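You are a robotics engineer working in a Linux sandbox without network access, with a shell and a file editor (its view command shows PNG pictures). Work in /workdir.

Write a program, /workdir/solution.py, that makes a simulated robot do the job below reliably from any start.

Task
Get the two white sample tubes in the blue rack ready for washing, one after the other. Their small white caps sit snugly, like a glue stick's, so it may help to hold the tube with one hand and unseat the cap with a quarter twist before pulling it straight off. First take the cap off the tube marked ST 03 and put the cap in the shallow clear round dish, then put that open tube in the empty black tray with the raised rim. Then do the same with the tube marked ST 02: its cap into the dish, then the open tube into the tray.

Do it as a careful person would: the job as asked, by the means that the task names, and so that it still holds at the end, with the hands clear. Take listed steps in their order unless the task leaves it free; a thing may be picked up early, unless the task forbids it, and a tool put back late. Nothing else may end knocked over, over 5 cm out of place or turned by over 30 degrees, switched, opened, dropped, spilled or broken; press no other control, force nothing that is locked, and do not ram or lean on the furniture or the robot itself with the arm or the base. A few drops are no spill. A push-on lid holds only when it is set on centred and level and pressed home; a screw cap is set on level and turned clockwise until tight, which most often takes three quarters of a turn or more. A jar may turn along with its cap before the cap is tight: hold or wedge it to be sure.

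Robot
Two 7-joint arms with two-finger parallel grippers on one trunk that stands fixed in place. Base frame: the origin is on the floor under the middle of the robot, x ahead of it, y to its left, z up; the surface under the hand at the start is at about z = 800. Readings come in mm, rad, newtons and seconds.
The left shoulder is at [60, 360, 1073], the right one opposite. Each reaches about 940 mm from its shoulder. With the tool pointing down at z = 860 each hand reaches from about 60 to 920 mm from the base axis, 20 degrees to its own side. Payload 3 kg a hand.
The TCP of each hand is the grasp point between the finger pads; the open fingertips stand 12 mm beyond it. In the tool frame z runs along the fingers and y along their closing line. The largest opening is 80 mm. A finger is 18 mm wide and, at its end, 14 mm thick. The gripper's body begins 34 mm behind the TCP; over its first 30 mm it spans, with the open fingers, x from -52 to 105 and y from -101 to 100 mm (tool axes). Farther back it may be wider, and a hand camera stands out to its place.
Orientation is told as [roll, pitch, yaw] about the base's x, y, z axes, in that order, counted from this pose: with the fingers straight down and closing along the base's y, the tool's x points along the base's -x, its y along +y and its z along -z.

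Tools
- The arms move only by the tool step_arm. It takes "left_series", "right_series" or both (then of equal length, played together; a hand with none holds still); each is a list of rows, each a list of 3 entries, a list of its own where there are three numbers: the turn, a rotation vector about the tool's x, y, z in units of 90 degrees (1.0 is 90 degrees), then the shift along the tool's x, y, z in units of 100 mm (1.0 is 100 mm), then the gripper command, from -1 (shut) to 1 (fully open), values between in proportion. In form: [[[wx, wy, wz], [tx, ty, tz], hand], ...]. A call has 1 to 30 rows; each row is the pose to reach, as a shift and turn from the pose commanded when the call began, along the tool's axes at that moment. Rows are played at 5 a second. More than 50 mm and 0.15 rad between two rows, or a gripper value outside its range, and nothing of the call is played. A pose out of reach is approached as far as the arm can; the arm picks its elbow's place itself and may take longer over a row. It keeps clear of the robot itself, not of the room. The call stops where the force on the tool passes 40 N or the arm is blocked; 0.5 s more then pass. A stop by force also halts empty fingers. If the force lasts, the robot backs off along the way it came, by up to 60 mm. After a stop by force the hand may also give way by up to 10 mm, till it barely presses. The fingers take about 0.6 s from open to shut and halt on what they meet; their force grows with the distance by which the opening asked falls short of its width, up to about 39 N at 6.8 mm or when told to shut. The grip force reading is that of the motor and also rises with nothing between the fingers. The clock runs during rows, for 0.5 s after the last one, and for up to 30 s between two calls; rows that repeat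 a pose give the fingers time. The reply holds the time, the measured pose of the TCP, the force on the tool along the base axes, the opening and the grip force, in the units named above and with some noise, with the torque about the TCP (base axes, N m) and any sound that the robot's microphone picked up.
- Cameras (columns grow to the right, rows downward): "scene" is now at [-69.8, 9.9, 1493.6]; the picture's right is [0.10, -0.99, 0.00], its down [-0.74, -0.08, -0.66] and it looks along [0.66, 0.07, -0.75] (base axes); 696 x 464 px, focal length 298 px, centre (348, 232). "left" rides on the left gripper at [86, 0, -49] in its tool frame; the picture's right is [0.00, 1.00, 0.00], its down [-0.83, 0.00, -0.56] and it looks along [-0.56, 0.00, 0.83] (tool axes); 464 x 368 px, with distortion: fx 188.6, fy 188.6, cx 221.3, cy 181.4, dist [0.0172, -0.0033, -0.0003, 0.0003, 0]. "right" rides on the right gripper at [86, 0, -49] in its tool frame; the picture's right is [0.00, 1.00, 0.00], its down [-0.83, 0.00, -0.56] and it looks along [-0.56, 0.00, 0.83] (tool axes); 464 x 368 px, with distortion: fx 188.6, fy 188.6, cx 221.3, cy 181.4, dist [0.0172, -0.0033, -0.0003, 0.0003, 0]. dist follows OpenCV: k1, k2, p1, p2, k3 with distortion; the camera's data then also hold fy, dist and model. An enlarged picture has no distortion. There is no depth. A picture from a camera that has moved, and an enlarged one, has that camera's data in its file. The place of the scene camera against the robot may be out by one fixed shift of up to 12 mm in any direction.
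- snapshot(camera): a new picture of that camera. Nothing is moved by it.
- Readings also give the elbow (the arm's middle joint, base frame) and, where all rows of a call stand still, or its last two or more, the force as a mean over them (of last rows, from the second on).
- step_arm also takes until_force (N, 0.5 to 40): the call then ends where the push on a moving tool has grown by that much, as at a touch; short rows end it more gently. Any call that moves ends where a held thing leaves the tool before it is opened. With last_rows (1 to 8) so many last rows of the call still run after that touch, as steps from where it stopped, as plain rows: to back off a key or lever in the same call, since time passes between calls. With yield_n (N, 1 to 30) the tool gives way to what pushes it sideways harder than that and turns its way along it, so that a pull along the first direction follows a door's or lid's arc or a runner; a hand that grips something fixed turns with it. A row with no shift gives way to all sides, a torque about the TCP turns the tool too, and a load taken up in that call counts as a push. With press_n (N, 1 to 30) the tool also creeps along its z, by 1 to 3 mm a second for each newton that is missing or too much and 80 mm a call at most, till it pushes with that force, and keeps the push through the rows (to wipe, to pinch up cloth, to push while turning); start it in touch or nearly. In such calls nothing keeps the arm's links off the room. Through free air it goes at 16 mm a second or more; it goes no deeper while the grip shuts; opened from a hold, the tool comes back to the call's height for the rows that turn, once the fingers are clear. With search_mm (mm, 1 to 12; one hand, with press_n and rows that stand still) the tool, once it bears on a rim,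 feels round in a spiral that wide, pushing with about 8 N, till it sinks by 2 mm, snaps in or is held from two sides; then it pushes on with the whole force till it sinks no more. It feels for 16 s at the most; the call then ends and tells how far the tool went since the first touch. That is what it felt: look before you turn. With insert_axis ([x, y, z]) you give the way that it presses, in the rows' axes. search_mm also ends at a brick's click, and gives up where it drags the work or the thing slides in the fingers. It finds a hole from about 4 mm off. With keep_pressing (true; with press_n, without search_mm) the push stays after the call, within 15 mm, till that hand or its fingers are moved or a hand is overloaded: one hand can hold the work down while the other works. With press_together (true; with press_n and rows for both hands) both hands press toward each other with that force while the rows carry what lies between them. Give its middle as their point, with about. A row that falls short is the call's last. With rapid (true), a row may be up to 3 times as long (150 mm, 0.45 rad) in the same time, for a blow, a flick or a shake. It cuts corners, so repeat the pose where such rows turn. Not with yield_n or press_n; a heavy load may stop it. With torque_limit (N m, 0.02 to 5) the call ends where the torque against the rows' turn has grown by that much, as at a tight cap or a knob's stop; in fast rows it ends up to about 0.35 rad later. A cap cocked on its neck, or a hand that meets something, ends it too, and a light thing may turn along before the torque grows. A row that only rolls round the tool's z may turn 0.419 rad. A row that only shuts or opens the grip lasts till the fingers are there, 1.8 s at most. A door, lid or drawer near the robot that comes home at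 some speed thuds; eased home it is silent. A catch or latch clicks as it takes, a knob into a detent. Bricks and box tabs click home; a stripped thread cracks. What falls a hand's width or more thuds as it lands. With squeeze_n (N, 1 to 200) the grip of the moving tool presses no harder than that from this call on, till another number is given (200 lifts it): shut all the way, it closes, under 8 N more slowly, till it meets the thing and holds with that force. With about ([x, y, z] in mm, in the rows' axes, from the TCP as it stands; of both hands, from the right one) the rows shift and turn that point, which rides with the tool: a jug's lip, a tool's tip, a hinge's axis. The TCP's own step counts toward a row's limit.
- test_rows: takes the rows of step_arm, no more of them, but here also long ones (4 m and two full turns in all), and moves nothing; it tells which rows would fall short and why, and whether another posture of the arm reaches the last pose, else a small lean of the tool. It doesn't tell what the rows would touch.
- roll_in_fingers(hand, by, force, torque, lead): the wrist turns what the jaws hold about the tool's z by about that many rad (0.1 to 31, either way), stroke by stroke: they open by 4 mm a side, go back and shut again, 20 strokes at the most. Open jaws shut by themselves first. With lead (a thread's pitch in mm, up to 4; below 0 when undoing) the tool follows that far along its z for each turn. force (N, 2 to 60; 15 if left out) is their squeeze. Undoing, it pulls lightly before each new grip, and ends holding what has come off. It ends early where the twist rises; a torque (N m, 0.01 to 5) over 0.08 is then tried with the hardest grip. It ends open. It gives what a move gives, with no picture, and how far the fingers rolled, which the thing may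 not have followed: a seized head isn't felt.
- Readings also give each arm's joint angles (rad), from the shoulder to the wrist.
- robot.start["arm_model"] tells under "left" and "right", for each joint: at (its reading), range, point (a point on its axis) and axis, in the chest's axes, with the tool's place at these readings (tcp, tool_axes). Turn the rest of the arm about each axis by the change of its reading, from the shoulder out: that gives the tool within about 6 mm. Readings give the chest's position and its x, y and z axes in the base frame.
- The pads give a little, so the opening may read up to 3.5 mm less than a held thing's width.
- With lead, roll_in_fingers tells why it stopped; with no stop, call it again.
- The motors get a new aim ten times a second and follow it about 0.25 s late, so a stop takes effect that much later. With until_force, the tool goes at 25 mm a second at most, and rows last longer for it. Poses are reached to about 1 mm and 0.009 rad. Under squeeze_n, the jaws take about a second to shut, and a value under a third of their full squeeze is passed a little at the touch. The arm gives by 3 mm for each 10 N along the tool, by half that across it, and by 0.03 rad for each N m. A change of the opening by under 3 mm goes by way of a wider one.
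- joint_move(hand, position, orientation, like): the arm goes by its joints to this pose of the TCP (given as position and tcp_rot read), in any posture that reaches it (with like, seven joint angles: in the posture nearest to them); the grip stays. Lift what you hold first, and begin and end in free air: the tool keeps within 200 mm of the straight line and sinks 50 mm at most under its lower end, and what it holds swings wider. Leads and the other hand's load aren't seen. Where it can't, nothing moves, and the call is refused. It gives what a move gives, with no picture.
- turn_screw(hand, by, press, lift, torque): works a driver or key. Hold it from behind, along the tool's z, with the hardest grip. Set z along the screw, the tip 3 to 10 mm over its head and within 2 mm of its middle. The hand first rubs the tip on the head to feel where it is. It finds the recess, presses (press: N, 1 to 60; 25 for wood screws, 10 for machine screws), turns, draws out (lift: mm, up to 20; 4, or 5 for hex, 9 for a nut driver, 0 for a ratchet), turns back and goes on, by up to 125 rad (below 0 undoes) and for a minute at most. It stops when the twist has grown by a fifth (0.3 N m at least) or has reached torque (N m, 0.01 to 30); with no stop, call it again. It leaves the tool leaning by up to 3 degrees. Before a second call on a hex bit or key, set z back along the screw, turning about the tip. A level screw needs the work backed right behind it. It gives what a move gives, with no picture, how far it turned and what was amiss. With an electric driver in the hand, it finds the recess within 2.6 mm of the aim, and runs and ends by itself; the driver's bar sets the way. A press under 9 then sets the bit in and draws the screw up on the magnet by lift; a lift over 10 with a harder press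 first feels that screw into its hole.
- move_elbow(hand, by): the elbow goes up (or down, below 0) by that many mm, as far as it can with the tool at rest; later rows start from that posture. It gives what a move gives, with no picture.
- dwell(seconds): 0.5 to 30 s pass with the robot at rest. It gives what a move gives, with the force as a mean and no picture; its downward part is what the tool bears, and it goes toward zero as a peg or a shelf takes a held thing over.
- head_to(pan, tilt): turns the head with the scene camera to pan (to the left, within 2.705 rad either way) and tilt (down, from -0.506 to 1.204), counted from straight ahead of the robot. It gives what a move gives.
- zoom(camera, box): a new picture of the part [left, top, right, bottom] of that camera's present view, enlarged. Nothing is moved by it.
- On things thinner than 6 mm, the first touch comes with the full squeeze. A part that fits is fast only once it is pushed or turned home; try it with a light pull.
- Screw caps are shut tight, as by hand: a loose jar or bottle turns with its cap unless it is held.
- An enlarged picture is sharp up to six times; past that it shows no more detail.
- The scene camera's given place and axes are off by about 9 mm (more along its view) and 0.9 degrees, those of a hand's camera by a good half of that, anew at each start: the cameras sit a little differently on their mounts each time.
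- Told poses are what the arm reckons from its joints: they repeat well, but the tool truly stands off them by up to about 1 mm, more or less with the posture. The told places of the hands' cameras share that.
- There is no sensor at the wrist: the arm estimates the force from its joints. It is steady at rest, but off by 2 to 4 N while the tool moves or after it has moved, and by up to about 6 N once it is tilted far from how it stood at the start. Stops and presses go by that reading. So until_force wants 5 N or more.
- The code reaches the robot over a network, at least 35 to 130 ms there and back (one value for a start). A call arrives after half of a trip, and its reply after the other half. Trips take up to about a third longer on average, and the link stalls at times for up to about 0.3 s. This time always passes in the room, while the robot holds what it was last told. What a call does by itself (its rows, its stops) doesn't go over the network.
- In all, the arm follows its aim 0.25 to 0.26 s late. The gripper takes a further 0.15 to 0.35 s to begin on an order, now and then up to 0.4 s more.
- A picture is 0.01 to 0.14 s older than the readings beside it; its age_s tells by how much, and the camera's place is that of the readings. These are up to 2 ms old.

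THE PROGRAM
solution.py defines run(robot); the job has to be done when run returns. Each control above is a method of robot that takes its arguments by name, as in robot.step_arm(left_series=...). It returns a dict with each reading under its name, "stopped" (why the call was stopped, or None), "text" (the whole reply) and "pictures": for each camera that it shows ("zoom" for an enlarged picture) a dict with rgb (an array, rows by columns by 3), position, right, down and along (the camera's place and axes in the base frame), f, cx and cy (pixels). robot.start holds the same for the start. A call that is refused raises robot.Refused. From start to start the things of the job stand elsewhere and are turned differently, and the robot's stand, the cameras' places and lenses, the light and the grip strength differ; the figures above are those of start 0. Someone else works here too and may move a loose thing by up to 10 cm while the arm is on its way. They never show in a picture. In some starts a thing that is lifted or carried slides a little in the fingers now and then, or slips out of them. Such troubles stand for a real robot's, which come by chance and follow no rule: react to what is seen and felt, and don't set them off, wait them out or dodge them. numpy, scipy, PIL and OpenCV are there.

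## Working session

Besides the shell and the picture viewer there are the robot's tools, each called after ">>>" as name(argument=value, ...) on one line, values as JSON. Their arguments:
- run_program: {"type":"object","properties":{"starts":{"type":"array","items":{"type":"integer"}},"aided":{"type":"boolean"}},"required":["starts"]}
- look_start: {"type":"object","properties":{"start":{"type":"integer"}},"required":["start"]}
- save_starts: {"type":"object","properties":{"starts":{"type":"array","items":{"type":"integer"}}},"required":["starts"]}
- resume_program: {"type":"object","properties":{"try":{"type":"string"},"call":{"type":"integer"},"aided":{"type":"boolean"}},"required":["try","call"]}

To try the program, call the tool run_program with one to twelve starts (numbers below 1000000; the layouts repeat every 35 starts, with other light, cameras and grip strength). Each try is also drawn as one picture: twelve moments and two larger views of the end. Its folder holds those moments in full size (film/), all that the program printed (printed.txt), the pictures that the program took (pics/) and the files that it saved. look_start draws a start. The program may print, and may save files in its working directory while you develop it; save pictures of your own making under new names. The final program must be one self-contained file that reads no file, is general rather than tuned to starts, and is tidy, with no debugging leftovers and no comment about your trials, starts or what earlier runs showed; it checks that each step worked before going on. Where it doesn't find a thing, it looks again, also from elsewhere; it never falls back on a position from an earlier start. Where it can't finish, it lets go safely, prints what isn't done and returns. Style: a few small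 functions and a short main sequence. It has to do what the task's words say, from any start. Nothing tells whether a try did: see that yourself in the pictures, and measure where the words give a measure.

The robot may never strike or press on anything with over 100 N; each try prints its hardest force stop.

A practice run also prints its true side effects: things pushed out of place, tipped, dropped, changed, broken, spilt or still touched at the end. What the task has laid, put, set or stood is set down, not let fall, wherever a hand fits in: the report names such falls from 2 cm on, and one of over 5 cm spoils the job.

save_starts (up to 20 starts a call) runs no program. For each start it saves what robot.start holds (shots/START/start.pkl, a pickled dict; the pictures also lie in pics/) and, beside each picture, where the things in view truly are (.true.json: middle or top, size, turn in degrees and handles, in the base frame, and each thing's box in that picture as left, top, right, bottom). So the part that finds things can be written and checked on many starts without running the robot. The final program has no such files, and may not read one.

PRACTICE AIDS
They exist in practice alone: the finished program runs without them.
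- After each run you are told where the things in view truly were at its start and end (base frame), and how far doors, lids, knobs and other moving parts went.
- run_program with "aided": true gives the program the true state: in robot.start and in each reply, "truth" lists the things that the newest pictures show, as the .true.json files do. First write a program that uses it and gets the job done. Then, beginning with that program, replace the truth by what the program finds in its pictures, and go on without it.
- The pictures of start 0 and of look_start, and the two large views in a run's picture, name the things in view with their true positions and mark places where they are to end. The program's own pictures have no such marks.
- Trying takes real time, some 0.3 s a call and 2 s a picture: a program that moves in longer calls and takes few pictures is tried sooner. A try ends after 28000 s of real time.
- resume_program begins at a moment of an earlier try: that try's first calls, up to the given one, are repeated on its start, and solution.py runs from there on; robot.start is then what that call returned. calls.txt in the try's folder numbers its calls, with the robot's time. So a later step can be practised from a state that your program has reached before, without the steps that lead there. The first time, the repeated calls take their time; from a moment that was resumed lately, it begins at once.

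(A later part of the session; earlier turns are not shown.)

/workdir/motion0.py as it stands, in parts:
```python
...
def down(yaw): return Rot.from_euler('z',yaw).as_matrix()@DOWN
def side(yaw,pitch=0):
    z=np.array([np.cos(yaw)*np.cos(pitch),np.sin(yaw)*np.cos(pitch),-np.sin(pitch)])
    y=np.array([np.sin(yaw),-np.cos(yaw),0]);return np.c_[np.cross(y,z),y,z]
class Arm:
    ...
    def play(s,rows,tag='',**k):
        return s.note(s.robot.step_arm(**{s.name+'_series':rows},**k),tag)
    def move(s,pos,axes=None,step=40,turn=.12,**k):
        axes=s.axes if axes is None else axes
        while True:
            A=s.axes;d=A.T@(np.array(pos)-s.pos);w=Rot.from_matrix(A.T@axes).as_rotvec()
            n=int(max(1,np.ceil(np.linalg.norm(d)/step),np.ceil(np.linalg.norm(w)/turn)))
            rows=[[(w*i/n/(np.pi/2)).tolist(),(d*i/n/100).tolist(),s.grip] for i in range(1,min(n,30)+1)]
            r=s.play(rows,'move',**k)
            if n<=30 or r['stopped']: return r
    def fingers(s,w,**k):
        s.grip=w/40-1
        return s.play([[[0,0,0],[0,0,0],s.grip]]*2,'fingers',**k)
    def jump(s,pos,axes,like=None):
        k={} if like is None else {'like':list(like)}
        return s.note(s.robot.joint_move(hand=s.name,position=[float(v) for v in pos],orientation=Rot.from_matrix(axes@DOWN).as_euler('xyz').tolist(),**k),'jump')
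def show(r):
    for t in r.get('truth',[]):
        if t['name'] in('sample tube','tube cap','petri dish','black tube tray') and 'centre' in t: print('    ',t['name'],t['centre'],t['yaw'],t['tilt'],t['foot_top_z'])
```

View /workdir/v/a.png

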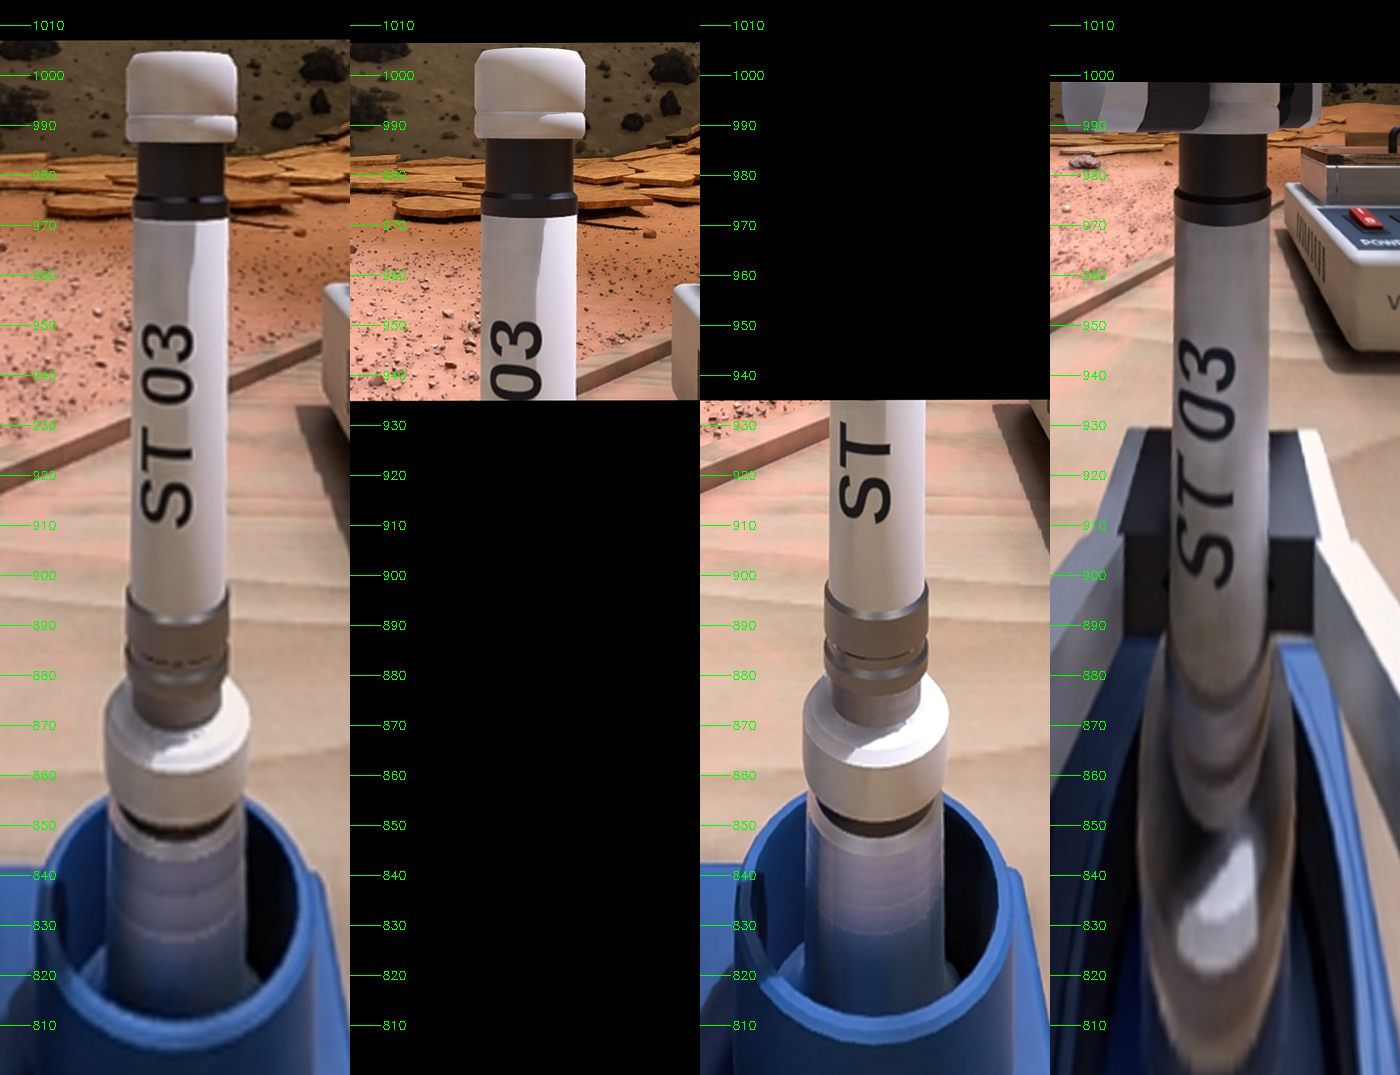

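```bash
cd /workdir; cp motion0.py solution.py; cat >> solution.py <<'E'
def run(robot):
    L=Arm(robot,'left');R=Arm(robot,'right');L.grip=R.grip=-1
    for i in range(5):
        show(R.play([[[0,0,-j/15],[0,0,0],-1] for j in range(1,5)],'twist'))
    for i in range(6):
        show(R.play([[[0,0,0],[0,0,-.01*j],-1] for j in range(1,4)],'pull'))
    for i in range(8):
        show(R.play([[[0,0,j/15],[0,0,0],-1] for j in range(1,5)],'twist back'))
    for i in range(2):
        show(R.play([[[0,0,0],[0,0,-.01*j],-1] for j in range(1,4)],'pull'))
    robot.snapshot(camera='right');robot.snapshot(camera='left')
    print('.'*1500)
E
```

```text
(no output)
```

>>> resume_program(try="004_start0", call=22, aided=true)

```text
start 0: the program ran to its end; ended at 45 s after 23 calls; force stops 0; side effects: tube is still touched; tube/cap is still touched; picture: runs/006_start0/film.png
truly, at the start (base frame, mm): sample tube middle [684.0, -164.0, 903.0], turned -105.0 degrees; petri dish middle [529.0, -448.0, 807.0], turned 149.0 degrees; black tube tray top [469.0, 239.0, 802.0], turned 25.0 degrees; sample tube middle [684.0, -98.0, 903.0], turned -80.0 degrees; tube cap middle [684.0, -164.0, 995.0], turned -105.0 degrees; tube cap middle [684.0, -98.0, 995.0], turned -80.0 degrees; tester power switch middle [886.0, -303.0, 891.0], turned to -0.0 degrees (shut 0.0, open 18.0); black tube tray middle [469.0, 239.0, 812.0], turned 25.0 degrees; green test button middle [888.0, -460.0, 890.0], slid to -0.0 (shut 0.0, open 4.0); blue tube rack middle [680.0, -65.0, 819.0], turned -90.0 degrees; grey rock core middle [695.0, -501.0, 809.0], turned -90.0 degrees
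truly, at the end (base frame, mm): sample tube middle [685.0, -165.0, 917.0], turned -114.0 degrees; petri dish middle [529.0, -448.0, 807.0], turned 149.0 degrees; sample tube middle [684.0, -98.0, 903.0], turned -80.0 degrees; tube cap middle [684.0, -165.0, 1008.0], turned -161.0 degrees; tube cap middle [684.0, -98.0, 995.0], turned -80.0 degrees; blue tube rack middle [680.0, -65.0, 819.0], turned -90.0 degrees; tester power switch middle [886.0, -303.0, 891.0], turned to -0.0 degrees (shut 0.0, open 18.0); crust crumb middle [827.0, 91.0, 803.0], turned 41.0 degrees; grey rock core middle [695.0, -501.0, 809.0], turned -90.0 degrees; green test button middle [888.0, -460.0, 890.0], slid to -0.0 (shut 0.0, open 4.0); vacuum seal tester middle [950.0, -420.0, 868.0], turned -90.0 degrees; brown rock core middle [695.0, -541.0, 809.0], turned -90.0 degrees; white core tray middle [695.0, -540.0, 806.0], turned -90.0 degrees; crust crumb middle [982.0, 76.0, 803.0], turned 89.0 degrees; tester lid middle [1000.0, -420.0, 945.0], turned to -0.0 degrees (shut 0.0, open 100.0); vent valve middle [888.0, -530.0, 902.0], turned to 0.0 degrees (shut 0.0, open 90.0)
truly, parts that move: tester power switch turns from 0 (shut) to 18 (open) degrees: -0 at the start, -0 to -0 on the way, -0 at the end; green test button slides from 0 (shut) to 4 (open) mm: -0 at the start, -0 to -0 on the way, -0 at the end; tester lid turns from 0 (shut) to 100 (open) degrees: -0 at the start, -0 to -0 on the way, -0 at the end; vent valve turns from 0 (shut) to 90 (open) degrees: 0 at the start, 0 to 0 on the way, 0 at the end
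-164.7, 1013.5] [-0.002, -0.007, -0.456] F [0.5, -1.3, 18.6] [1.0, 0.1, -18.0] T [0.05, -0.08, -0.04] w 21.3 38.9 q [0.286, 0.367, 0.021, 1.721, -0.016, 1.051, 0.77] None []
     sample tube [685.0, -165.0, 915.0] -114.0 0 [820.0, 1010.0]
     petri dish [529.0, -448.0, 807.0] 149.0 0 [800.0, 814.0]
     sample tube [684.0, -98.0, 903.0] -80.0 0 [808.0, 998.0]
     tube cap [684.0, -165.0, 1006.0] -161.0 0 [998.0, 1015.0]
     tube cap [684.0, -98.0, 995.0] -80.0 0 [986.0, 1003.0]
right pull t 45.2 [684.2, -165.0, 1015.6] [-0.002, -0.008, -0.456] F [0.3, -1.2, 21.6] [1.2, 0.2, -22.0] T [-0.04, -0.07, 0.01] w 21.3 39.0 q [0.286, 0.365, 0.021, 1.719, -0.017, 1.054, 0.77] None []
     sample tube [685.0, -165.0, 917.0] -114.0 1 [822.0, 1012.0]
     petri dish [529.0, -448.0, 807.0] 149.0 0 [800.0, 814.0]
     sample tube [684.0, -98.0, 903.0] -80.0 0 [808.0, 998.0]
     tube cap [684.0, -165.0, 1008.0] -161.0 0 [1000.0, 1017.0]
     tube cap [684.0, -98.0, 995.0] -80.0 0 [986.0, 1003.0]
.........................................................................................................................................................................................................................................................................................................................................................................................................................................................................................................................................................................................................................................................................................................................................................................................................................................................................................................................................................................................................................................................................................................................................................................................................................................................................................................................................................................................................................................................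...................................................................................................
```

```bash
cd /workdir; grep -v -e petri -e tray -e '-98.0' runs/006_start0/printed.txt | cut -c1-150 | tr -s ' ' | sed 's/\.0\b//g'
```

```text
right twist t 19.9 [684.3, -164.1, 999.1] [-0.002, 0, 1.218] F [0.7, -1.6, 1.8] [-0.8, -0.4, 2] T [0.09, 0, -0.11] w 22.4 38.9 q [0.112, 0.393, 
 sample tube [684, -164, 904] -104 0 [808, 999]
 tube cap [684, -164, 995] -81 0 [986, 1004]
right twist t 21.2 [684.2, -164.3, 999.1] [-0.002, -0.002, 1.632] F [0.8, -2, 1.5] [-0.7, 0.4, 0.1] T [-0.01, -0.06, -0.16] w 22.4 39 q [0.059, 0.
 sample tube [684, -164, 904] -104 0 [808, 999]
 tube cap [684, -164, 995] -57 0 [986, 1004]
right twist t 22.6 [684.2, -164.2, 999.1] [-0.002, 0.003, 2.054] F [1.2, -2.4, 1.7] [0.9, 1.1, 0.1] T [-0.01, 0.05, -0.23] w 22.4 39 q [0.01, 0.403,
 sample tube [684, -164, 904] -104 0 [808, 999]
 tube cap [684, -164, 995] -33 0 [986, 1004]
right twist t 23.9 [684.2, -164.3, 999.2] [-0.004, 0.005, 2.475] F [1.8, -2.1, 1.7] [-1, 1.6, 0] T [0.03, -0.02, -0.17] w 22.4 39.3 q [-0.044, 0.4
 sample tube [684, -164, 904] -104 0 [808, 999]
 tube cap [684, -164, 995] -9 0 [986, 1004]
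right twist t 25.3 [684.4, -164.2, 999.2] [-0.003, 0.002, 2.889] F [1.4, -1.8, 1.9] [-0.9, -0.2, 0.4] T [0.12, -0.09, -0.18] w 22.4 38.9 q [-0.098, 0.
 sample tube [684, -164, 904] -104 0 [808, 999]
 tube cap [685, -164, 995] 14 0 [986, 1004]
right pull t 26.4 [684.4, -164.2, 1000.4] [-0.003, 0.002, 2.887] F [1, -1.4, 3.9] [-0.5, 0.5, -3.4] T [-0.06, -0.17, -0.14] w 22.4 38.7 q [-0.098, 0
 sample tube [684, -164, 905] -104 0 [809, 1000]
 tube cap [684, -164, 996] 14 0 [988, 1005]
right pull t 27.6 [684.1, -164.3, 1002.1] [-0.003, 0.003, 2.889] F [0.1, -0.7, 6.4] [-0.2, 0.3, -6.5] T [-0.01, -0.13, -0.12] w 22.4 39 q [-0.098, 0
 sample tube [684, -164, 907] -104 0 [811, 1002]
 tube cap [685, -164, 998] 14 0 [989, 1007]
right pull t 28.7 [684.5, -164.7, 1003.9] [-0.002, 0.003, 2.889] F [0.2, -0.5, 9.5] [0.2, 0.1, -9.5] T [0.03, -0.13, -0.18] w 22.4 39.1 q [-0.098, 0.4
 sample tube [684, -164, 909] -104 0 [813, 1004]
 tube cap [685, -165, 1000] 14 0 [991, 1009]
right pull t 29.9 [684.5, -164.6, 1006.2] [-0.002, 0.003, 2.889] F [0.6, -0.3, 12.5] [0.7, -0.2, -13] T [0.05, -0.07, -0.17] w 22.4 38.6 q [-0.098, 
 sample tube [685, -165, 911] -104 0 [816, 1006]
 tube cap [685, -165, 1002] 14 0 [993, 1011]
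right pull t 31 [684.8, -164.9, 1008.2] [-0.002, 0.003, 2.889] F [0, -0.4, 15.8] [0.8, -0.1, -17.2] T [-0.01, -0.1, -0.26] w 22.4 39 q [-0.098, 
 sample tube [685, -165, 913] -104 0 [818, 1008]
 tube cap [685, -165, 1004] 14 0 [996, 1013]
right pull t 32.1 [684.6, -164.7, 1010.7] [0, 0.004, 2.888] F [-0.1, 0.2, 19.1] [1.8, -0.2, -19.8] T [-0.07, -0.03, -0.19] w 22.4 39.2 q [-0.098, 0.
 sample tube [685, -165, 915] -104 1 [820, 1010]
 tube cap [685, -165, 1006] 14 0 [998, 1015]
right twist back t 33.5 [684.6, -164.1, 1011.8] [0, 0.002, 2.475] F [0.9, -0.8, 16.7] [0.5, -0.6, -15] T [-0.02, 0.1, -0.08] w 21.3 39.3 q [-0.049
 sample tube [685, -165, 913] -105 0 [818, 1008]
 tube cap [685, -164, 1005] 5 0 [996, 1013]
right twist back t 34.8 [684.5, -164.2, 1011.9] [0, -0.002, 2.056] F [0.6, -1.3, 16.4] [1, -0.8, -14] T [0.17, 0.08, 0.1] w 21.3 39.2 q [0, 0.
 sample tube [685, -165, 913] -109 0 [818, 1008]
 tube cap [685, -164, 1005] -18 0 [996, 1013]
right twist back t 36.2 [684.5, -164.3, 1012.1] [0, 0.001, 1.635] F [1, -1.1, 16.4] [0.4, -1.7, -16.1] T [0.19, 0.07, 0.05] w 21.3 39.3 q [0.051, 
 sample tube [685, -165, 913] -111 0 [818, 1008]
 tube cap [685, -165, 1005] -41 0 [996, 1013]
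right twist back t 37.5 [684.4, -164.4, 1011.9] [-0.002, -0.002, 1.219] F [-0.2, -1, 16.2] [0.8, -0.4, -15.8] T [0.03, 0.05, 0.12] w 21.3 39.2 q [0.
 sample tube [685, -165, 913] -112 0 [818, 1008]
 tube cap [685, -165, 1005] -65 0 [996, 1013]
right twist back t 38.9 [684.3, -164.5, 1012] [-0.002, -0.003, 0.803] F [0.4, -1.6, 16.5] [0.3, -1.1, -15.3] T [0.11, -0.04, 0.12] w 21.3 38.8 q [0.
 sample tube [685, -165, 913] -112 0 [818, 1008]
 tube cap [684, -165, 1005] -89 0 [996, 1013]
right twist back t 40.2 [684.2, -163.9, 1012] [-0.004, -0.005, 0.386] F [-0.2, -1, 16.1] [0.3, -2.2, -15.7] T [0.06, -0.06, 0.05] w 21.3 39.5 q [0
 sample tube [685, -164, 913] -113 0 [818, 1008]
 tube cap [684, -164, 1005] -113 0 [996, 1013]
right twist back t 41.5 [684.1, -164.4, 1012.1] [-0.004, -0.005, -0.033] F [0.5, -1.8, 16.3] [-0.1, -0.1, -15.4] T [-0.05, 0.02, 0.06] w 21.3 38.9 q [
 sample tube [685, -165, 913] -114 0 [818, 1008]
 tube cap [684, -165, 1005] -137 0 [996, 1013]
right twist back t 42.9 [684, -164.3, 1012.2] [-0.002, -0.007, -0.457] F [0.1, -1.1, 16.1] [0.6, -0.4, -15.1] T [0.08, 0.03, 0.06] w 21.3 38.3 q [0.
 sample tube [685, -165, 913] -114 0 [818, 1008]
 tube cap [684, -164, 1005] -161 0 [996, 1013]
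right pull t 44 [683.8, -164.7, 1013.5] [-0.002, -0.007, -0.456] F [0.5, -1.3, 18.6] [1, 0.1, -18] T [0.05, -0.08, -0.04] w 21.3 38.9 q [0.286, 
 sample tube [685, -165, 915] -114 0 [820, 1010]
 tube cap [684, -165, 1006] -161 0 [998, 1015]
right pull t 45.2 [684.2, -165, 1015.6] [-0.002, -0.008, -0.456] F [0.3, -1.2, 21.6] [1.2, 0.2, -22] T [-0.04, -0.07, 0.01] w 21.3 39 q [0.286, 
 sample tube [685, -165, 917] -114 1 [822, 1012]
 tube cap [684, -165, 1008] -161 0 [1000, 1017]
......................................................................................................................................................
```

```bash
cd /workdir; python3 - <<'E'
s=open('motion0.py').read()
s=s.replace("""def show(r):
    for t in r.get('truth',[]):
        if t['name'] in('sample tube','tube cap','petri dish','black tube tray') and 'centre' in t: print('    ',t['name'],t['centre'],t['yaw'],t['tilt'],t['foot_top_z'])""",
"""def show(r):
    print('    L',r.get('left_position'),r.get('left_grip_width'),*[(t['name'][-4:],t['centre'],t['yaw'],t['tilt']) for t in r.get('truth',[]) if t['name'] in('sample tube','tube cap') and abs(t['centre'][1]+98)>3])""")
s="import builtins\n_f=open('log.txt','w')\ndef print(*a): builtins.print(*a,file=_f,flush=True)\n"+s
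open('motion0.py','w').write(s)
E
cp motion0.py solution.py; cat >> solution.py <<'E'
def run(robot):
    L=Arm(robot,'left');R=Arm(robot,'right');L.grip=R.grip=-1
    R.fingers(40)
    R.move([684,-164,993],down(2.4))
    show(R.fingers(0))
    robot.snapshot(camera='left')
    show(R.play([[[0,0,j/15],[0,0,0],-1] for j in range(1,18)],'twist'))
    for i in range(12):
        show(R.play([[[0,0,0],[0,0,-.01*j],-1] for j in range(1,4)],'pull'))
        if R.state['right_grip_width']<15: break
    robot.snapshot(camera='right');robot.snapshot(camera='left')
E
```

```text
(no output)
```

>>> resume_program(try="004_start0", call=22, aided=true)

```text
start 0: the program ran to its end; ended at 44 s after 19 calls; force stops 0; side effects: tube is still touched; tube/cap is still touched; picture: runs/007_start0/film.png
truly, at the start (base frame, mm): sample tube middle [684.0, -164.0, 903.0], turned -105.0 degrees; petri dish middle [529.0, -448.0, 807.0], turned 149.0 degrees; black tube tray top [469.0, 239.0, 802.0], turned 25.0 degrees; sample tube middle [684.0, -98.0, 903.0], turned -80.0 degrees; tube cap middle [684.0, -164.0, 995.0], turned -105.0 degrees; tube cap middle [684.0, -98.0, 995.0], turned -80.0 degrees; tester power switch middle [886.0, -303.0, 891.0], turned to -0.0 degrees (shut 0.0, open 18.0); black tube tray middle [469.0, 239.0, 812.0], turned 25.0 degrees; green test button middle [888.0, -460.0, 890.0], slid to -0.0 (shut 0.0, open 4.0); blue tube rack middle [680.0, -65.0, 819.0], turned -90.0 degrees; grey rock core middle [695.0, -501.0, 809.0], turned -90.0 degrees
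truly, at the end (base frame, mm): sample tube middle [684.0, -164.0, 904.0], turned -111.0 degrees; petri dish middle [529.0, -448.0, 807.0], turned 149.0 degrees; sample tube middle [684.0, -98.0, 903.0], turned -80.0 degrees; tube cap middle [684.0, -164.0, 1030.0], turned 154.0 degrees; tube cap middle [684.0, -98.0, 995.0], turned -80.0 degrees; blue tube rack middle [680.0, -65.0, 819.0], turned -90.0 degrees; tester power switch middle [886.0, -303.0, 891.0], turned to -0.0 degrees (shut 0.0, open 18.0); grey rock core middle [695.0, -501.0, 809.0], turned -90.0 degrees; green test button middle [888.0, -460.0, 890.0], slid to -0.0 (shut 0.0, open 4.0); vacuum seal tester middle [950.0, -420.0, 868.0], turned -90.0 degrees; brown rock core middle [695.0, -541.0, 809.0], turned -90.0 degrees; white core tray middle [695.0, -540.0, 806.0], turned -90.0 degrees; crust crumb middle [982.0, 76.0, 803.0], turned 89.0 degrees; tester lid middle [1000.0, -420.0, 945.0], turned to -0.0 degrees (shut 0.0, open 100.0); vent valve middle [888.0, -530.0, 902.0], turned to 0.0 degrees (shut 0.0, open 90.0); pebble middle [1059.0, 7.0, 806.0], turned -133.0 degrees
truly, parts that move: tester power switch turns from 0 (shut) to 18 (open) degrees: -0 at the start, -0 to -0 on the way, -0 at the end; green test button slides from 0 (shut) to 4 (open) mm: -0 at the start, -0 to -0 on the way, -0 at the end; tester lid turns from 0 (shut) to 100 (open) degrees: -0 at the start, -0 to -0 on the way, -0 at the end; vent valve turns from 0 (shut) to 90 (open) degrees: 0 at the start, 0 to 0 on the way, 0 at the end
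```

```bash
cd /workdir; ls runs/007_start0; cat $(find runs/007_start0 -name log.txt) | sed 's/ q .*//' | tr -s ' ' | sed 's/\.0\b//g'
```

```text
calls.txt
film
film.png
log.txt
pics
printed.txt
solution.py
right fingers t 19.9 [684.2, -164.3, 999.1] [-0.005, 0.003, 0.801] F [0.6, -1.1, 1.7] [0.2, -0.2, 1.3] T [-0.01, 0.11, 0] w 40.3 0.1
right move t 23.4 [684.1, -164.3, 992.4] [-0.004, -0.002, 2.398] F [0.9, -0.9, 1.9] [0, -1.4, 0.4] T [0.17, -0.03, -0.01] w 40.3 0
right fingers t 24.7 [684.1, -164.4, 992.8] [-0.004, -0.002, 2.4] F [1.2, -1, 1.4] [0.4, -0.4, 1.1] T [0.1, -0.04, -0.03] w 22.7 38.6
 L [684.4, -164.3, 904.3] 17.9 ('tube', [684, -164, 903], -105, 0) (' cap', [684, -164, 995], -105, 0)
right twist t 28.7 [683.8, -164.7, 992.8] [0.002, 0, 0.623] F [1.7, -0.6, 2.3] [-1.5, 0.1, 0.5] T [0.04, 0.03, 0.06] w 22.7 39.3
 L [684.6, -164.4, 904.4] 17.6 ('tube', [684, -164, 904], -111, 0) (' cap', [684, -164, 995], 153, 0)
right pull t 29.9 [683.7, -164.5, 994] [0.002, 0, 0.625] F [1.7, -0.9, 3.9] [-0.6, -0.8, -3.1] T [0.08, 0.06, 0.02] w 22.7 39.2
 L [685, -164.3, 905.3] 17.6 ('tube', [684, -164, 904], -111, 0) (' cap', [684, -164, 996], 153, 0)
right pull t 31 [683.9, -164.7, 995.9] [0, -0.002, 0.623] F [-0.1, 0, 7.5] [0.3, -1.5, -8.2] T [0.01, -0.07, -0.09] w 22.7 39.2
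 L [685.5, -164.9, 907.4] 17.6 ('tube', [684, -164, 907], -111, 0) (' cap', [685, -164, 998], 153, 0)
right pull t 32.1 [684.4, -164.5, 998.2] [-0.002, -0.002, 0.623] F [0, 0.5, 10.9] [1.2, -1.3, -11.7] T [-0.09, -0.05, -0.07] w 22.7 38.9
 L [685.8, -165, 909.8] 17.6 ('tube', [685, -164, 909], -111, 0) (' cap', [685, -164, 1000], 153, 0)
right pull t 33.3 [684.5, -164.6, 999.6] [-0.002, -0.002, 0.623] F [-0.3, 0.4, 13.1] [0.7, -1.6, -14.2] T [-0.06, -0.07, -0.1] w 22.7 38.9
 L [686.2, -165.1, 911.2] 17.6 ('tube', [685, -165, 910], -111, 0) (' cap', [685, -164, 1002], 153, 0)
right pull t 34.4 [684.4, -164.8, 1002.1] [-0.004, -0.002, 0.623] F [-1.6, 0.9, 16.7] [2.2, -1.5, -17.4] T [-0.09, -0.05, -0.11] w 22.7 38.4
 L [686.5, -165.2, 913.6] 17.6 ('tube', [685, -165, 913], -111, 0) (' cap', [685, -165, 1004], 154, 0)
right pull t 35.6 [684.1, -165, 1003.5] [-0.004, -0.002, 0.623] F [-1.1, 1.6, 19.5] [2.1, -2.5, -19.2] T [-0.07, -0.03, -0.07] w 22.7 39.4
 L [686.3, -165.6, 915] 17.6 ('tube', [685, -165, 914], -111, 0) (' cap', [685, -165, 1006], 153, 0)
right pull t 36.7 [684.7, -164.8, 1005.4] [-0.004, 0, 0.623] F [-1.5, 1.3, 22.1] [2.6, -3.7, -22.4] T [-0.01, -0.1, 0.03] w 22.7 38.6
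 L [686.9, -165.6, 917] 17.6 ('tube', [686, -165, 916], -111, 1) (' cap', [685, -165, 1008], 154, 0)
right pull t 37.9 [684.3, -164.9, 1006.9] [-0.004, 0, 0.623] F [-3.1, 1.6, 24.4] [3.2, -3.2, -25.2] T [-0.01, -0.17, 0] w 22.7 38.9
 L [686.8, -165.9, 918.2] 17.6 ('tube', [686, -165, 918], -111, 1) (' cap', [685, -165, 1009], 154, 0)
right pull t 39 [683.7, -165.3, 1008.5] [-0.004, 0, 0.623] F [-3.8, 1.8, 27.5] [3.6, -3.4, -27.7] T [0.04, -0.25, 0.01] w 22.7 39.5
 L [686.6, -166, 920] 17.6 ('tube', [685, -166, 919], -111, 1) (' cap', [684, -165, 1011], 154, 0)
right pull t 40.9 [684.1, -164.3, 1021.5] [0.002, -0.002, 0.621] F [0.6, -2, 1.7] [-0.2, -0.4, 0.8] T [-0.05, 0.07, -0.08] w 22.7 39.1
 L [685, -164.4, 903.8] 17.6 ('tube', [684, -164, 903], -111, 0) (' cap', [684, -164, 1024], 154, 0)
right pull t 42.8 [684, -164.3, 1025.4] [0.002, -0.002, 0.621] F [0.6, -1.6, 0.8] [0.5, -0.2, 0.8] T [0, 0.13, -0.13] w 22.7 38.6
 L [685.1, -164.5, 903.8] 17.6 ('tube', [684, -164, 904], -111, 0) (' cap', [684, -164, 1027], 154, 0)
right pull t 43.9 [684, -164.6, 1028.2] [0.002, -0.002, 0.621] F [1, -1.6, 0.6] [0.6, 0.6, 0.5] T [-0.02, 0.01, -0.17] w 22.7 39.3
 L [685.1, -164.5, 903.8] 17.6 ('tube', [684, -164, 904], -111, 0) (' cap', [684, -164, 1030], 154, 0)
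```

```bash
cd /workdir; cat > lg.sh <<'E'
d=$(ls -d runs/* | tail -1); cat $d/log.txt | sed 's/ q .*//' | tr -s ' ' | sed 's/\.0\b//g'
E
cp motion0.py solution.py; cat >> solution.py <<'E'
def run(robot):
    L=Arm(robot,'left');R=Arm(robot,'right');L.grip=R.grip=-1
    show(R.play([[[0,0,0],[0,0,-.02*j],-1] for j in range(1,10)],'pull'))
    for i in range(18):
        show(R.play([[[0,0,0],[0,0,-.005*j],-1] for j in range(1,4)],'pull'))
        if R.state['right_force'][2]>-5: break
E
```

```text
(no output)
```

>>> resume_program(try="007_start0", call=25, aided=true)

```text
start 0: the program ran to its end; ended at 38 s after 10 calls; force stops 0; side effects: tube is still touched; tube/cap is still touched; picture: runs/008_start0/film.png
truly, at the start (base frame, mm): sample tube middle [684.0, -164.0, 903.0], turned -105.0 degrees; petri dish middle [529.0, -448.0, 807.0], turned 149.0 degrees; black tube tray top [469.0, 239.0, 802.0], turned 25.0 degrees; sample tube middle [684.0, -98.0, 903.0], turned -80.0 degrees; tube cap middle [684.0, -164.0, 995.0], turned -105.0 degrees; tube cap middle [684.0, -98.0, 995.0], turned -80.0 degrees; tester power switch middle [886.0, -303.0, 891.0], turned to -0.0 degrees (shut 0.0, open 18.0); black tube tray middle [469.0, 239.0, 812.0], turned 25.0 degrees; green test button middle [888.0, -460.0, 890.0], slid to -0.0 (shut 0.0, open 4.0); blue tube rack middle [680.0, -65.0, 819.0], turned -90.0 degrees; grey rock core middle [695.0, -501.0, 809.0], turned -90.0 degrees
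truly, at the end (base frame, mm): sample tube middle [684.0, -164.0, 904.0], turned -105.0 degrees; petri dish middle [529.0, -448.0, 807.0], turned 149.0 degrees; sample tube middle [685.0, -99.0, 903.0], turned -80.0 degrees; tube cap middle [683.0, -164.0, 1025.0], turned -105.0 degrees; tube cap middle [685.0, -99.0, 995.0], turned -80.0 degrees; blue tube rack middle [681.0, -66.0, 819.0], turned -90.0 degrees; tester power switch middle [886.0, -303.0, 891.0], turned to -0.0 degrees (shut 0.0, open 18.0); crust crumb middle [827.0, 91.0, 803.0], turned 41.0 degrees; grey rock core middle [695.0, -501.0, 809.0], turned -90.0 degrees; green test button middle [888.0, -460.0, 890.0], slid to -0.0 (shut 0.0, open 4.0); vacuum seal tester middle [950.0, -420.0, 868.0], turned -90.0 degrees; crust crumb middle [878.0, 158.0, 803.0], turned -71.0 degrees; brown rock core middle [695.0, -541.0, 809.0], turned -90.0 degrees; white core tray middle [695.0, -540.0, 806.0], turned -90.0 degrees; crust crumb middle [982.0, 76.0, 803.0], turned 89.0 degrees; tester lid middle [1000.0, -420.0, 945.0], turned to -0.0 degrees (shut 0.0, open 100.0)
truly, parts that move: tester power switch turns from 0 (shut) to 18 (open) degrees: -0 at the start, -0 to -0 on the way, -0 at the end; green test button slides from 0 (shut) to 4 (open) mm: -0 at the start, -0 to -0 on the way, -0 at the end; tester lid turns from 0 (shut) to 100 (open) degrees: -0 at the start, -0 to -0 on the way, -0 at the end; vent valve turns from 0 (shut) to 90 (open) degrees: 0 at the start, 0 to 0 on the way, 0 at the end
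```

```bash
cd /workdir; sed -n 21,28p runs/007_start0/calls.txt; sh lg.sh
```

```text
21 17.2 s snapshot
22 18.6 s step_arm
23 19.9 s step_arm
24 23.4 s step_arm
25 24.7 s step_arm
26 24.8 s snapshot
27 28.7 s step_arm
28 29.9 s step_arm
right pull t 27.1 [684.1, -164.7, 1003.1] [-0.004, 0.002, 2.4] F [-2.5, 0.8, 16.6] [2.1, -2.3, -17.5] T [-0.06, -0.38, -0.03] w 22.7 38.5
 L [685.8, -165.3, 914.6] 17.9 ('tube', [685, -165, 914], -105, 1) (' cap', [684, -164, 1005], -105, 0)
right pull t 28.2 [683.6, -164.9, 1004] [-0.004, 0.002, 2.4] F [-2.5, 0.8, 18.7] [2.6, -2, -19.2] T [0.06, -0.29, -0.07] w 22.7 38.2
 L [685.5, -165.6, 915.4] 17.9 ('tube', [685, -165, 915], -105, 1) (' cap', [684, -165, 1006], -105, 0)
right pull t 29.3 [684.2, -164.6, 1004.9] [-0.002, 0, 2.398] F [-1.7, 1, 20.8] [1.7, -1.8, -20.6] T [0.06, -0.36, -0.1] w 22.7 39.3
 L [685.9, -165.6, 916.7] 17.9 ('tube', [685, -165, 916], -105, 1) (' cap', [684, -164, 1007], -105, 1)
right pull t 30.5 [683.9, -164.9, 1006.1] [-0.002, 0, 2.398] F [-2, 1.1, 22.7] [2.2, -0.9, -23] T [0.01, -0.24, -0.14] w 22.7 39.1
 L [685.8, -165.8, 917.8] 17.9 ('tube', [685, -165, 917], -105, 1) (' cap', [684, -165, 1008], -105, 1)
right pull t 31.6 [683.6, -164.8, 1006.4] [-0.002, -0.002, 2.398] F [-2.1, 1.2, 23.6] [2.8, -1.6, -24.1] T [0.04, -0.14, -0.12] w 22.7 38.7
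 L [685.7, -165.8, 918.1] 17.9 ('tube', [685, -165, 917], -105, 1) (' cap', [683, -165, 1009], -105, 1)
right pull t 32.8 [683.7, -164.9, 1007.4] [-0.002, -0.002, 2.398] F [-2.3, 1.4, 25.1] [3.4, -0.7, -24.9] T [0, -0.18, -0.16] w 22.7 39.4
 L [685.9, -166, 918.8] 17.9 ('tube', [685, -165, 918], -105, 1) (' cap', [684, -165, 1009], -105, 1)
right pull t 34.1 [683.5, -164.6, 1007.9] [0, -0.002, 2.398] F [-2.3, 1.6, 25.5] [3.2, -0.6, -25.9] T [-0.04, -0.15, -0.12] w 22.7 38.9
 L [685.8, -165.9, 919.3] 17.9 ('tube', [685, -165, 919], -105, 1) (' cap', [683, -164, 1010], -105, 1)
right pull t 35.2 [683.5, -165, 1008.8] [0, -0.004, 2.398] F [-2.7, 1, 27] [3.8, -0.6, -26.6] T [0.01, -0.12, -0.1] w 22.7 39
 L [686.2, -166.1, 920.3] 17.9 ('tube', [685, -166, 919], -105, 1) (' cap', [683, -165, 1011], -105, 1)
right pull t 36.4 [683.3, -165, 1009.3] [0, -0.004, 2.398] F [-2.6, 1.1, 27.8] [4, -1.2, -27.6] T [0.08, -0.08, -0.11] w 22.7 38.7
 L [686.2, -166.2, 920.7] 17.9 ('tube', [685, -166, 920], -105, 2) (' cap', [683, -165, 1011], -105, 1)
right pull t 38.2 [683.6, -164.7, 1023.1] [-0.003, -0.002, 2.4] F [-0.1, -1.3, 0.6] [0.5, -0.6, -0.3] T [0.18, 0.02, 0.05] w 22.7 39.3
 L [684.4, -164.2, 903.8] 17.9 ('tube', [684, -164, 904], -105, 0) (' cap', [683, -164, 1025], -105, 2)
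```

```bash
cd /workdir; python3 - <<'E'
s=open('motion0.py').read()
s=s[:s.index('def show(r)')]
s+='''
def things(r,name): return [t for t in r.get('truth',[]) if t['name']==name and 'centre' in t]
def show(r):
    print('    L',r.get('left_position'),r.get('left_grip_width'),*[(t['name'][-4:],t['centre'],t['yaw'],t['tilt']) for t in r.get('truth',[]) if t['name'] in('sample tube','tube cap','petri dish','black tube tray','blue tube rack') and 'centre' in t])
    return r
'''
open('motion0.py','w').write(s)
E
cp motion0.py solution.py; cat >> solution.py <<'E'
SHOTS=[]
def run(robot):
    try: job(robot)
    finally: pickle.dump(SHOTS,open('shots.pkl','wb'))
def job(robot):
    L=Arm(robot,'left');R=Arm(robot,'right')
    known={}
    def snap(cam,tag,box=None):
        r=robot.zoom(camera=cam,box=box) if box else robot.snapshot(camera=cam)
        a=L if cam=='left' else R
        SHOTS.append(dict(tag=tag,cam=cam,pic=list(r['pictures'].values())[0],truth=r['truth'],pos=a.pos,axes=a.axes))
        for n in ('petri dish','black tube tray'):
            if things(r,n): known[n]=things(r,n)[0]
        print('snap',tag);return show(r)
    L.move([420,330,1180],down(0));R.move([480,-380,1200],down(0))
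    robot.head_to(pan=-0.05,tilt=0.85)
    r=snap('scene','over')
    caps=sorted([np.array(t['centre']) for t in things(r,'tube cap')],key=lambda c:c[1])
    m=(caps[0]+caps[1])/2
    for k,c in enumerate(caps):
        for yaw in (0,1.5,3.0):
            R.move([m[0]-50*np.cos(yaw),m[1]-50*np.sin(yaw),1070],down(yaw))
            if yaw!=1.5: r=snap('right','measure',[111,60,331,234])
        c=min([np.array(t['centre']) for t in things(r,'tube cap')],key=lambda p:np.linalg.norm(p-c))
        R.move([c[0]+20,c[1]-60,1130],down(0.8))
        A=side(0);g=np.array([c[0],c[1],905])
        park=np.array([c[0]-130,c[1]+330,1040])
        L.jump(park,side(0,0.3),[.7,.1,-.1,2.2,-1.9,.8,-.75])
        L.fingers(55)
        L.move(g-110*A[:,2],A)
        snap('left','pre');snap('left','prez',[91,5,351,211])
        L.move(g,A,step=15)
        show(L.fingers(0))
        R.fingers(50)
        R.move([c[0],c[1],1050],down(0.8))
        R.move([c[0],c[1],992],down(0.8),step=12)
        show(R.fingers(0))
        show(R.play([[[0,0,-j/15],[0,0,0],-1] for j in range(1,17)],'twist'))
        R.play([[[0,0,0],[0,0,-.02*j],-1] for j in range(1,10)],'pull')
        for i in range(14):
            R.play([[[0,0,0],[0,0,-.01*j],-1] for j in range(1,4)],'pull')
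            if R.state['right_force'][2]>-6: break
        show(R.move(R.pos+[0,0,50]))
        snap('right','held');snap('left','opened')
        if R.state['right_grip_width']<15: print('FAIL uncap');return
        L.state=R.state
        L.fingers(55)
        L.move(g-110*A[:,2],A,step=25);L.move(park,side(0,.3))
        snap('scene','over2')
        d=np.array(known['petri dish']['centre'])
        R.move([d[0],d[1],1070],down(np.pi/2))
        snap('right','dish')
        d=np.array(known['petri dish']['centre'])
        v=d-m
        yaw=np.pi/2 if abs(v[1])>abs(v[0]) else 0
        if yaw==0 : pass
        B=down(yaw);spot=d+B[:,0]*(-14 if k==0 else 14)
        R.move([spot[0],spot[1],1070],B)
        R.move([spot[0],spot[1],900],B)
        snap('right','dish low')
        R.move([spot[0],spot[1],825],B)
        show(R.move([spot[0],spot[1],815],B,step=3,until_force=6))
        show(R.fingers(31))
        R.move([spot[0],spot[1],900],B)
        snap('right','dish after')
        R.move([spot[0],spot[1],1080],B)
        R.move([550,-400,1150],down(0.8))
        L.move(g-110*A[:,2],A)
        r=snap('left','pre2')
        t=min([np.array(t['centre']) for t in things(r,'sample tube')],key=lambda p:np.linalg.norm(p-g));g[:2]=t[:2]
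        L.move(g,A,step=15)
        show(L.fingers(0))
        show(L.move(g+[0,0,55],step=15))
        snap('left','lifted')
        show(L.move(g+[-110,0,70]))
        show(L.move([g[0]-150,g[1]+300,1000],side(0,.5)))
        T=known['black tube tray'];p=np.array(T['centre'])
        az=np.arctan2(p[1]-360,p[0]-60)
        lo=az-3.4
        yaw=lo+(np.radians(T['yaw']+90)-lo)%np.pi
        show(L.move([p[0],max(p[1],150),1040],down(-np.pi+max(0,yaw+np.pi)/3)))
        show(L.move([p[0],p[1],1040],down(yaw)))
        snap('left','tray')
        T=known['black tube tray'];p=np.array(T['centre'])
        B=down(yaw)@Rot.from_euler('y',-0.045).as_matrix()
        spot=p+B[:,1]*(-33 if k==0 else 33)
        L.move([spot[0],spot[1],920],B)
        snap('left','tray low')
        L.move([spot[0],spot[1],835],B)
        show(L.move([spot[0],spot[1],815],B,step=3,until_force=6))
        show(L.fingers(34))
        show(L.move([spot[0],spot[1],1040],B))
        snap('left','tray after')
        L.move([450,300,1100])
    snap('scene','end')
E
```

```text
(no output)
```

>>> run_program(starts=[0,5,14], aided=true)

```text
start 0: the program ran to its end; ended at 181 s after 126 calls; force stops 0; side effects: none; picture: runs/009_start0/film.png
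truly, at the start (base frame, mm): sample tube middle [684.0, -164.0, 903.0], turned -105.0 degrees; petri dish middle [529.0, -448.0, 807.0], turned 149.0 degrees; black tube tray top [469.0, 239.0, 802.0], turned 25.0 degrees; sample tube middle [684.0, -98.0, 903.0], turned -80.0 degrees; tube cap middle [684.0, -164.0, 995.0], turned -105.0 degrees; tube cap middle [684.0, -98.0, 995.0], turned -80.0 degrees; tester power switch middle [886.0, -303.0, 891.0], turned to -0.0 degrees (shut 0.0, open 18.0); black tube tray middle [469.0, 239.0, 812.0], turned 25.0 degrees; green test button middle [888.0, -460.0, 890.0], slid to -0.0 (shut 0.0, open 4.0); blue tube rack middle [680.0, -65.0, 819.0], turned -90.0 degrees; grey rock core middle [695.0, -501.0, 809.0], turned -90.0 degrees
truly, at the end (base frame, mm): sample tube middle [450.0, 198.0, 826.0], turned 30.0 degrees; petri dish middle [529.0, -448.0, 807.0], turned 149.0 degrees; black tube tray top [470.0, 241.0, 802.0], turned 24.0 degrees; sample tube middle [505.0, 254.0, 817.0], turned 24.0 degrees; black tube tray middle [470.0, 241.0, 812.0], turned 24.0 degrees; tube cap middle [531.0, -435.0, 812.0], turned -61.0 degrees; tube cap middle [530.0, -463.0, 812.0], turned -45.0 degrees; crust crumb middle [655.0, 259.0, 804.0], turned -71.0 degrees; crust crumb middle [669.0, 287.0, 804.0], turned -37.0 degrees; grey rock core middle [695.0, -501.0, 809.0], turned -90.0 degrees; crust crumb middle [704.0, 371.0, 804.0], turned 0.0 degrees; brown rock core middle [695.0, -541.0, 809.0], turned -90.0 degrees; crust crumb middle [714.0, 262.0, 803.0], turned 82.0 degrees; white core tray middle [695.0, -540.0, 806.0], turned -90.0 degrees; crust crumb middle [707.0, 415.0, 804.0], turned -38.0 degrees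; crust crumb middle [734.0, 298.0, 804.0], turned 28.0 degrees
truly, parts that move: tester power switch turns from 0 (shut) to 18 (open) degrees: -0 at the start, -0 to -0 on the way, -0 at the end; green test button slides from 0 (shut) to 4 (open) mm: -0 at the start, -0 to -0 on the way, -0 at the end; tester lid turns from 0 (shut) to 100 (open) degrees: -0 at the start, -0 to -0 on the way, -0 at the end; vent valve turns from 0 (shut) to 90 (open) degrees: 0 at the start, 0 to 0 on the way, 0 at the end

start 5: the program ran to its end; ended at 53 s after 33 calls; force stops 0; side effects: tube is still touched; picture: runs/009_start5/film.png
truly, at the start (base frame, mm): sample tube middle [684.0, -214.0, 903.0], turned -105.0 degrees; petri dish middle [693.0, -343.0, 807.0], turned -116.0 degrees; black tube tray top [498.0, -14.0, 802.0], turned 9.0 degrees; sample tube middle [684.0, -148.0, 903.0], turned -80.0 degrees; tube cap middle [684.0, -148.0, 995.0], turned -80.0 degrees; tube cap middle [684.0, -214.0, 995.0], turned -105.0 degrees; black tube tray middle [498.0, -14.0, 812.0], turned 9.0 degrees; blue tube rack middle [680.0, -115.0, 819.0], turned -90.0 degrees
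truly, at the end (base frame, mm): sample tube middle [683.0, -215.0, 903.0], turned -101.0 degrees; petri dish middle [693.0, -343.0, 807.0], turned -116.0 degrees; black tube tray top [498.0, -14.0, 802.0], turned 9.0 degrees; sample tube middle [685.0, -149.0, 903.0], turned -80.0 degrees; tube cap middle [683.0, -215.0, 995.0], turned -10.0 degrees; tube cap middle [685.0, -149.0, 995.0], turned -80.0 degrees; blue tube rack middle [681.0, -116.0, 819.0], turned -90.0 degrees; tester power switch middle [886.0, -353.0, 891.0], turned to -0.0 degrees (shut 0.0, open 18.0); black tube tray middle [498.0, -14.0, 812.0], turned 9.0 degrees; crust crumb middle [827.0, 41.0, 803.0], turned 41.0 degrees; crust crumb middle [943.0, -40.0, 803.0], turned 82.0 degrees; crust crumb middle [975.0, -73.0, 803.0], turned -66.0 degrees; grey rock core middle [695.0, -551.0, 809.0], turned -90.0 degrees; green test button middle [888.0, -510.0, 890.0], slid to -0.0 (shut 0.0, open 4.0); vacuum seal tester middle [950.0, -470.0, 868.0], turned -90.0 degrees; brown rock core middle [695.0, -591.0, 809.0], turned -90.0 degrees
truly, parts that move: tester power switch turns from 0 (shut) to 18 (open) degrees: -0 at the start, -0 to -0 on the way, -0 at the end; green test button slides from 0 (shut) to 4 (open) mm: -0 at the start, -0 to -0 on the way, -0 at the end; tester lid turns from 0 (shut) to 100 (open) degrees: -0 at the start, -0 to -0 on the way, -0 at the end; vent valve turns from 0 (shut) to 90 (open) degrees: 0 at the start, 0 to 0 on the way, 0 at the end

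start 14: the program ran to its end; ended at 180 s after 126 calls; force stops 2, the hardest at 45 N; side effects: tube rack was pushed out of place; picture: runs/009_start14/film.png
truly, at the start (base frame, mm): sample tube middle [634.0, -114.0, 903.0], turned -105.0 degrees; petri dish middle [696.0, -238.0, 807.0], turned -161.0 degrees; black tube tray top [423.0, 411.0, 802.0], turned 99.0 degrees; sample tube middle [634.0, -48.0, 903.0], turned -80.0 degrees; tube cap middle [634.0, -114.0, 995.0], turned -105.0 degrees; tube cap middle [634.0, -48.0, 995.0], turned -80.0 degrees; crust crumb middle [605.0, 309.0, 804.0], turned -71.0 degrees; crust crumb middle [619.0, 337.0, 804.0], turned -37.0 degrees; crust crumb middle [684.0, 348.0, 804.0], turned 28.0 degrees; crust crumb middle [654.0, 421.0, 804.0], turned 0.0 degrees; tester power switch middle [836.0, -253.0, 891.0], turned to -0.0 degrees (shut 0.0, open 18.0); crust crumb middle [657.0, 465.0, 804.0], turned -38.0 degrees; flat pebble middle [829.0, 389.0, 808.0], turned -107.0 degrees; green test button middle [838.0, -410.0, 890.0], slid to -0.0 (shut 0.0, open 4.0); vent valve middle [838.0, -480.0, 902.0], turned to 0.0 degrees (shut 0.0, open 90.0); black tube tray middle [423.0, 411.0, 812.0], turned 99.0 degrees
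truly, at the end (base frame, mm): sample tube middle [379.0, 437.0, 827.0], turned -77.0 degrees; petri dish middle [696.0, -238.0, 807.0], turned -161.0 degrees; black tube tray top [423.0, 411.0, 802.0], turned 99.0 degrees; sample tube middle [396.0, 373.0, 826.0], turned -77.0 degrees; black tube tray middle [423.0, 411.0, 812.0], turned 99.0 degrees; grey rock core middle [645.0, -451.0, 809.0], turned -90.0 degrees; brown rock core middle [645.0, -491.0, 809.0], turned -90.0 degrees; white core tray middle [645.0, -490.0, 806.0], turned -90.0 degrees; cream rock core middle [645.0, -531.0, 809.0], turned -90.0 degrees; vent valve middle [838.0, -480.0, 902.0], turned to 0.0 degrees (shut 0.0, open 90.0); green test button middle [838.0, -410.0, 890.0], slid to -0.0 (shut 0.0, open 4.0); tube cap middle [696.0, -252.0, 813.0], turned -61.0 degrees; tube cap middle [696.0, -224.0, 813.0], turned -61.0 degrees; tester power switch middle [837.0, -253.0, 891.0], turned to -0.0 degrees (shut 0.0, open 18.0); blue tube rack middle [539.0, -23.0, 819.0], turned -120.0 degrees; crust crumb middle [777.0, 141.0, 803.0], turned 41.0 degrees
truly, parts that move: tester power switch turns from 0 (shut) to 18 (open) degrees: -0 at the start, -0 to -0 on the way, -0 at the end; green test button slides from 0 (shut) to 4 (open) mm: -0 at the start, -0 to -0 on the way, -0 at the end; vent valve turns from 0 (shut) to 90 (open) degrees: 0 at the start, 0 to 0 on the way, 0 at the end; tester lid turns from 0 (shut) to 100 (open) degrees: -0 at the start, -0 to -0 on the way, -0 at the end
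```

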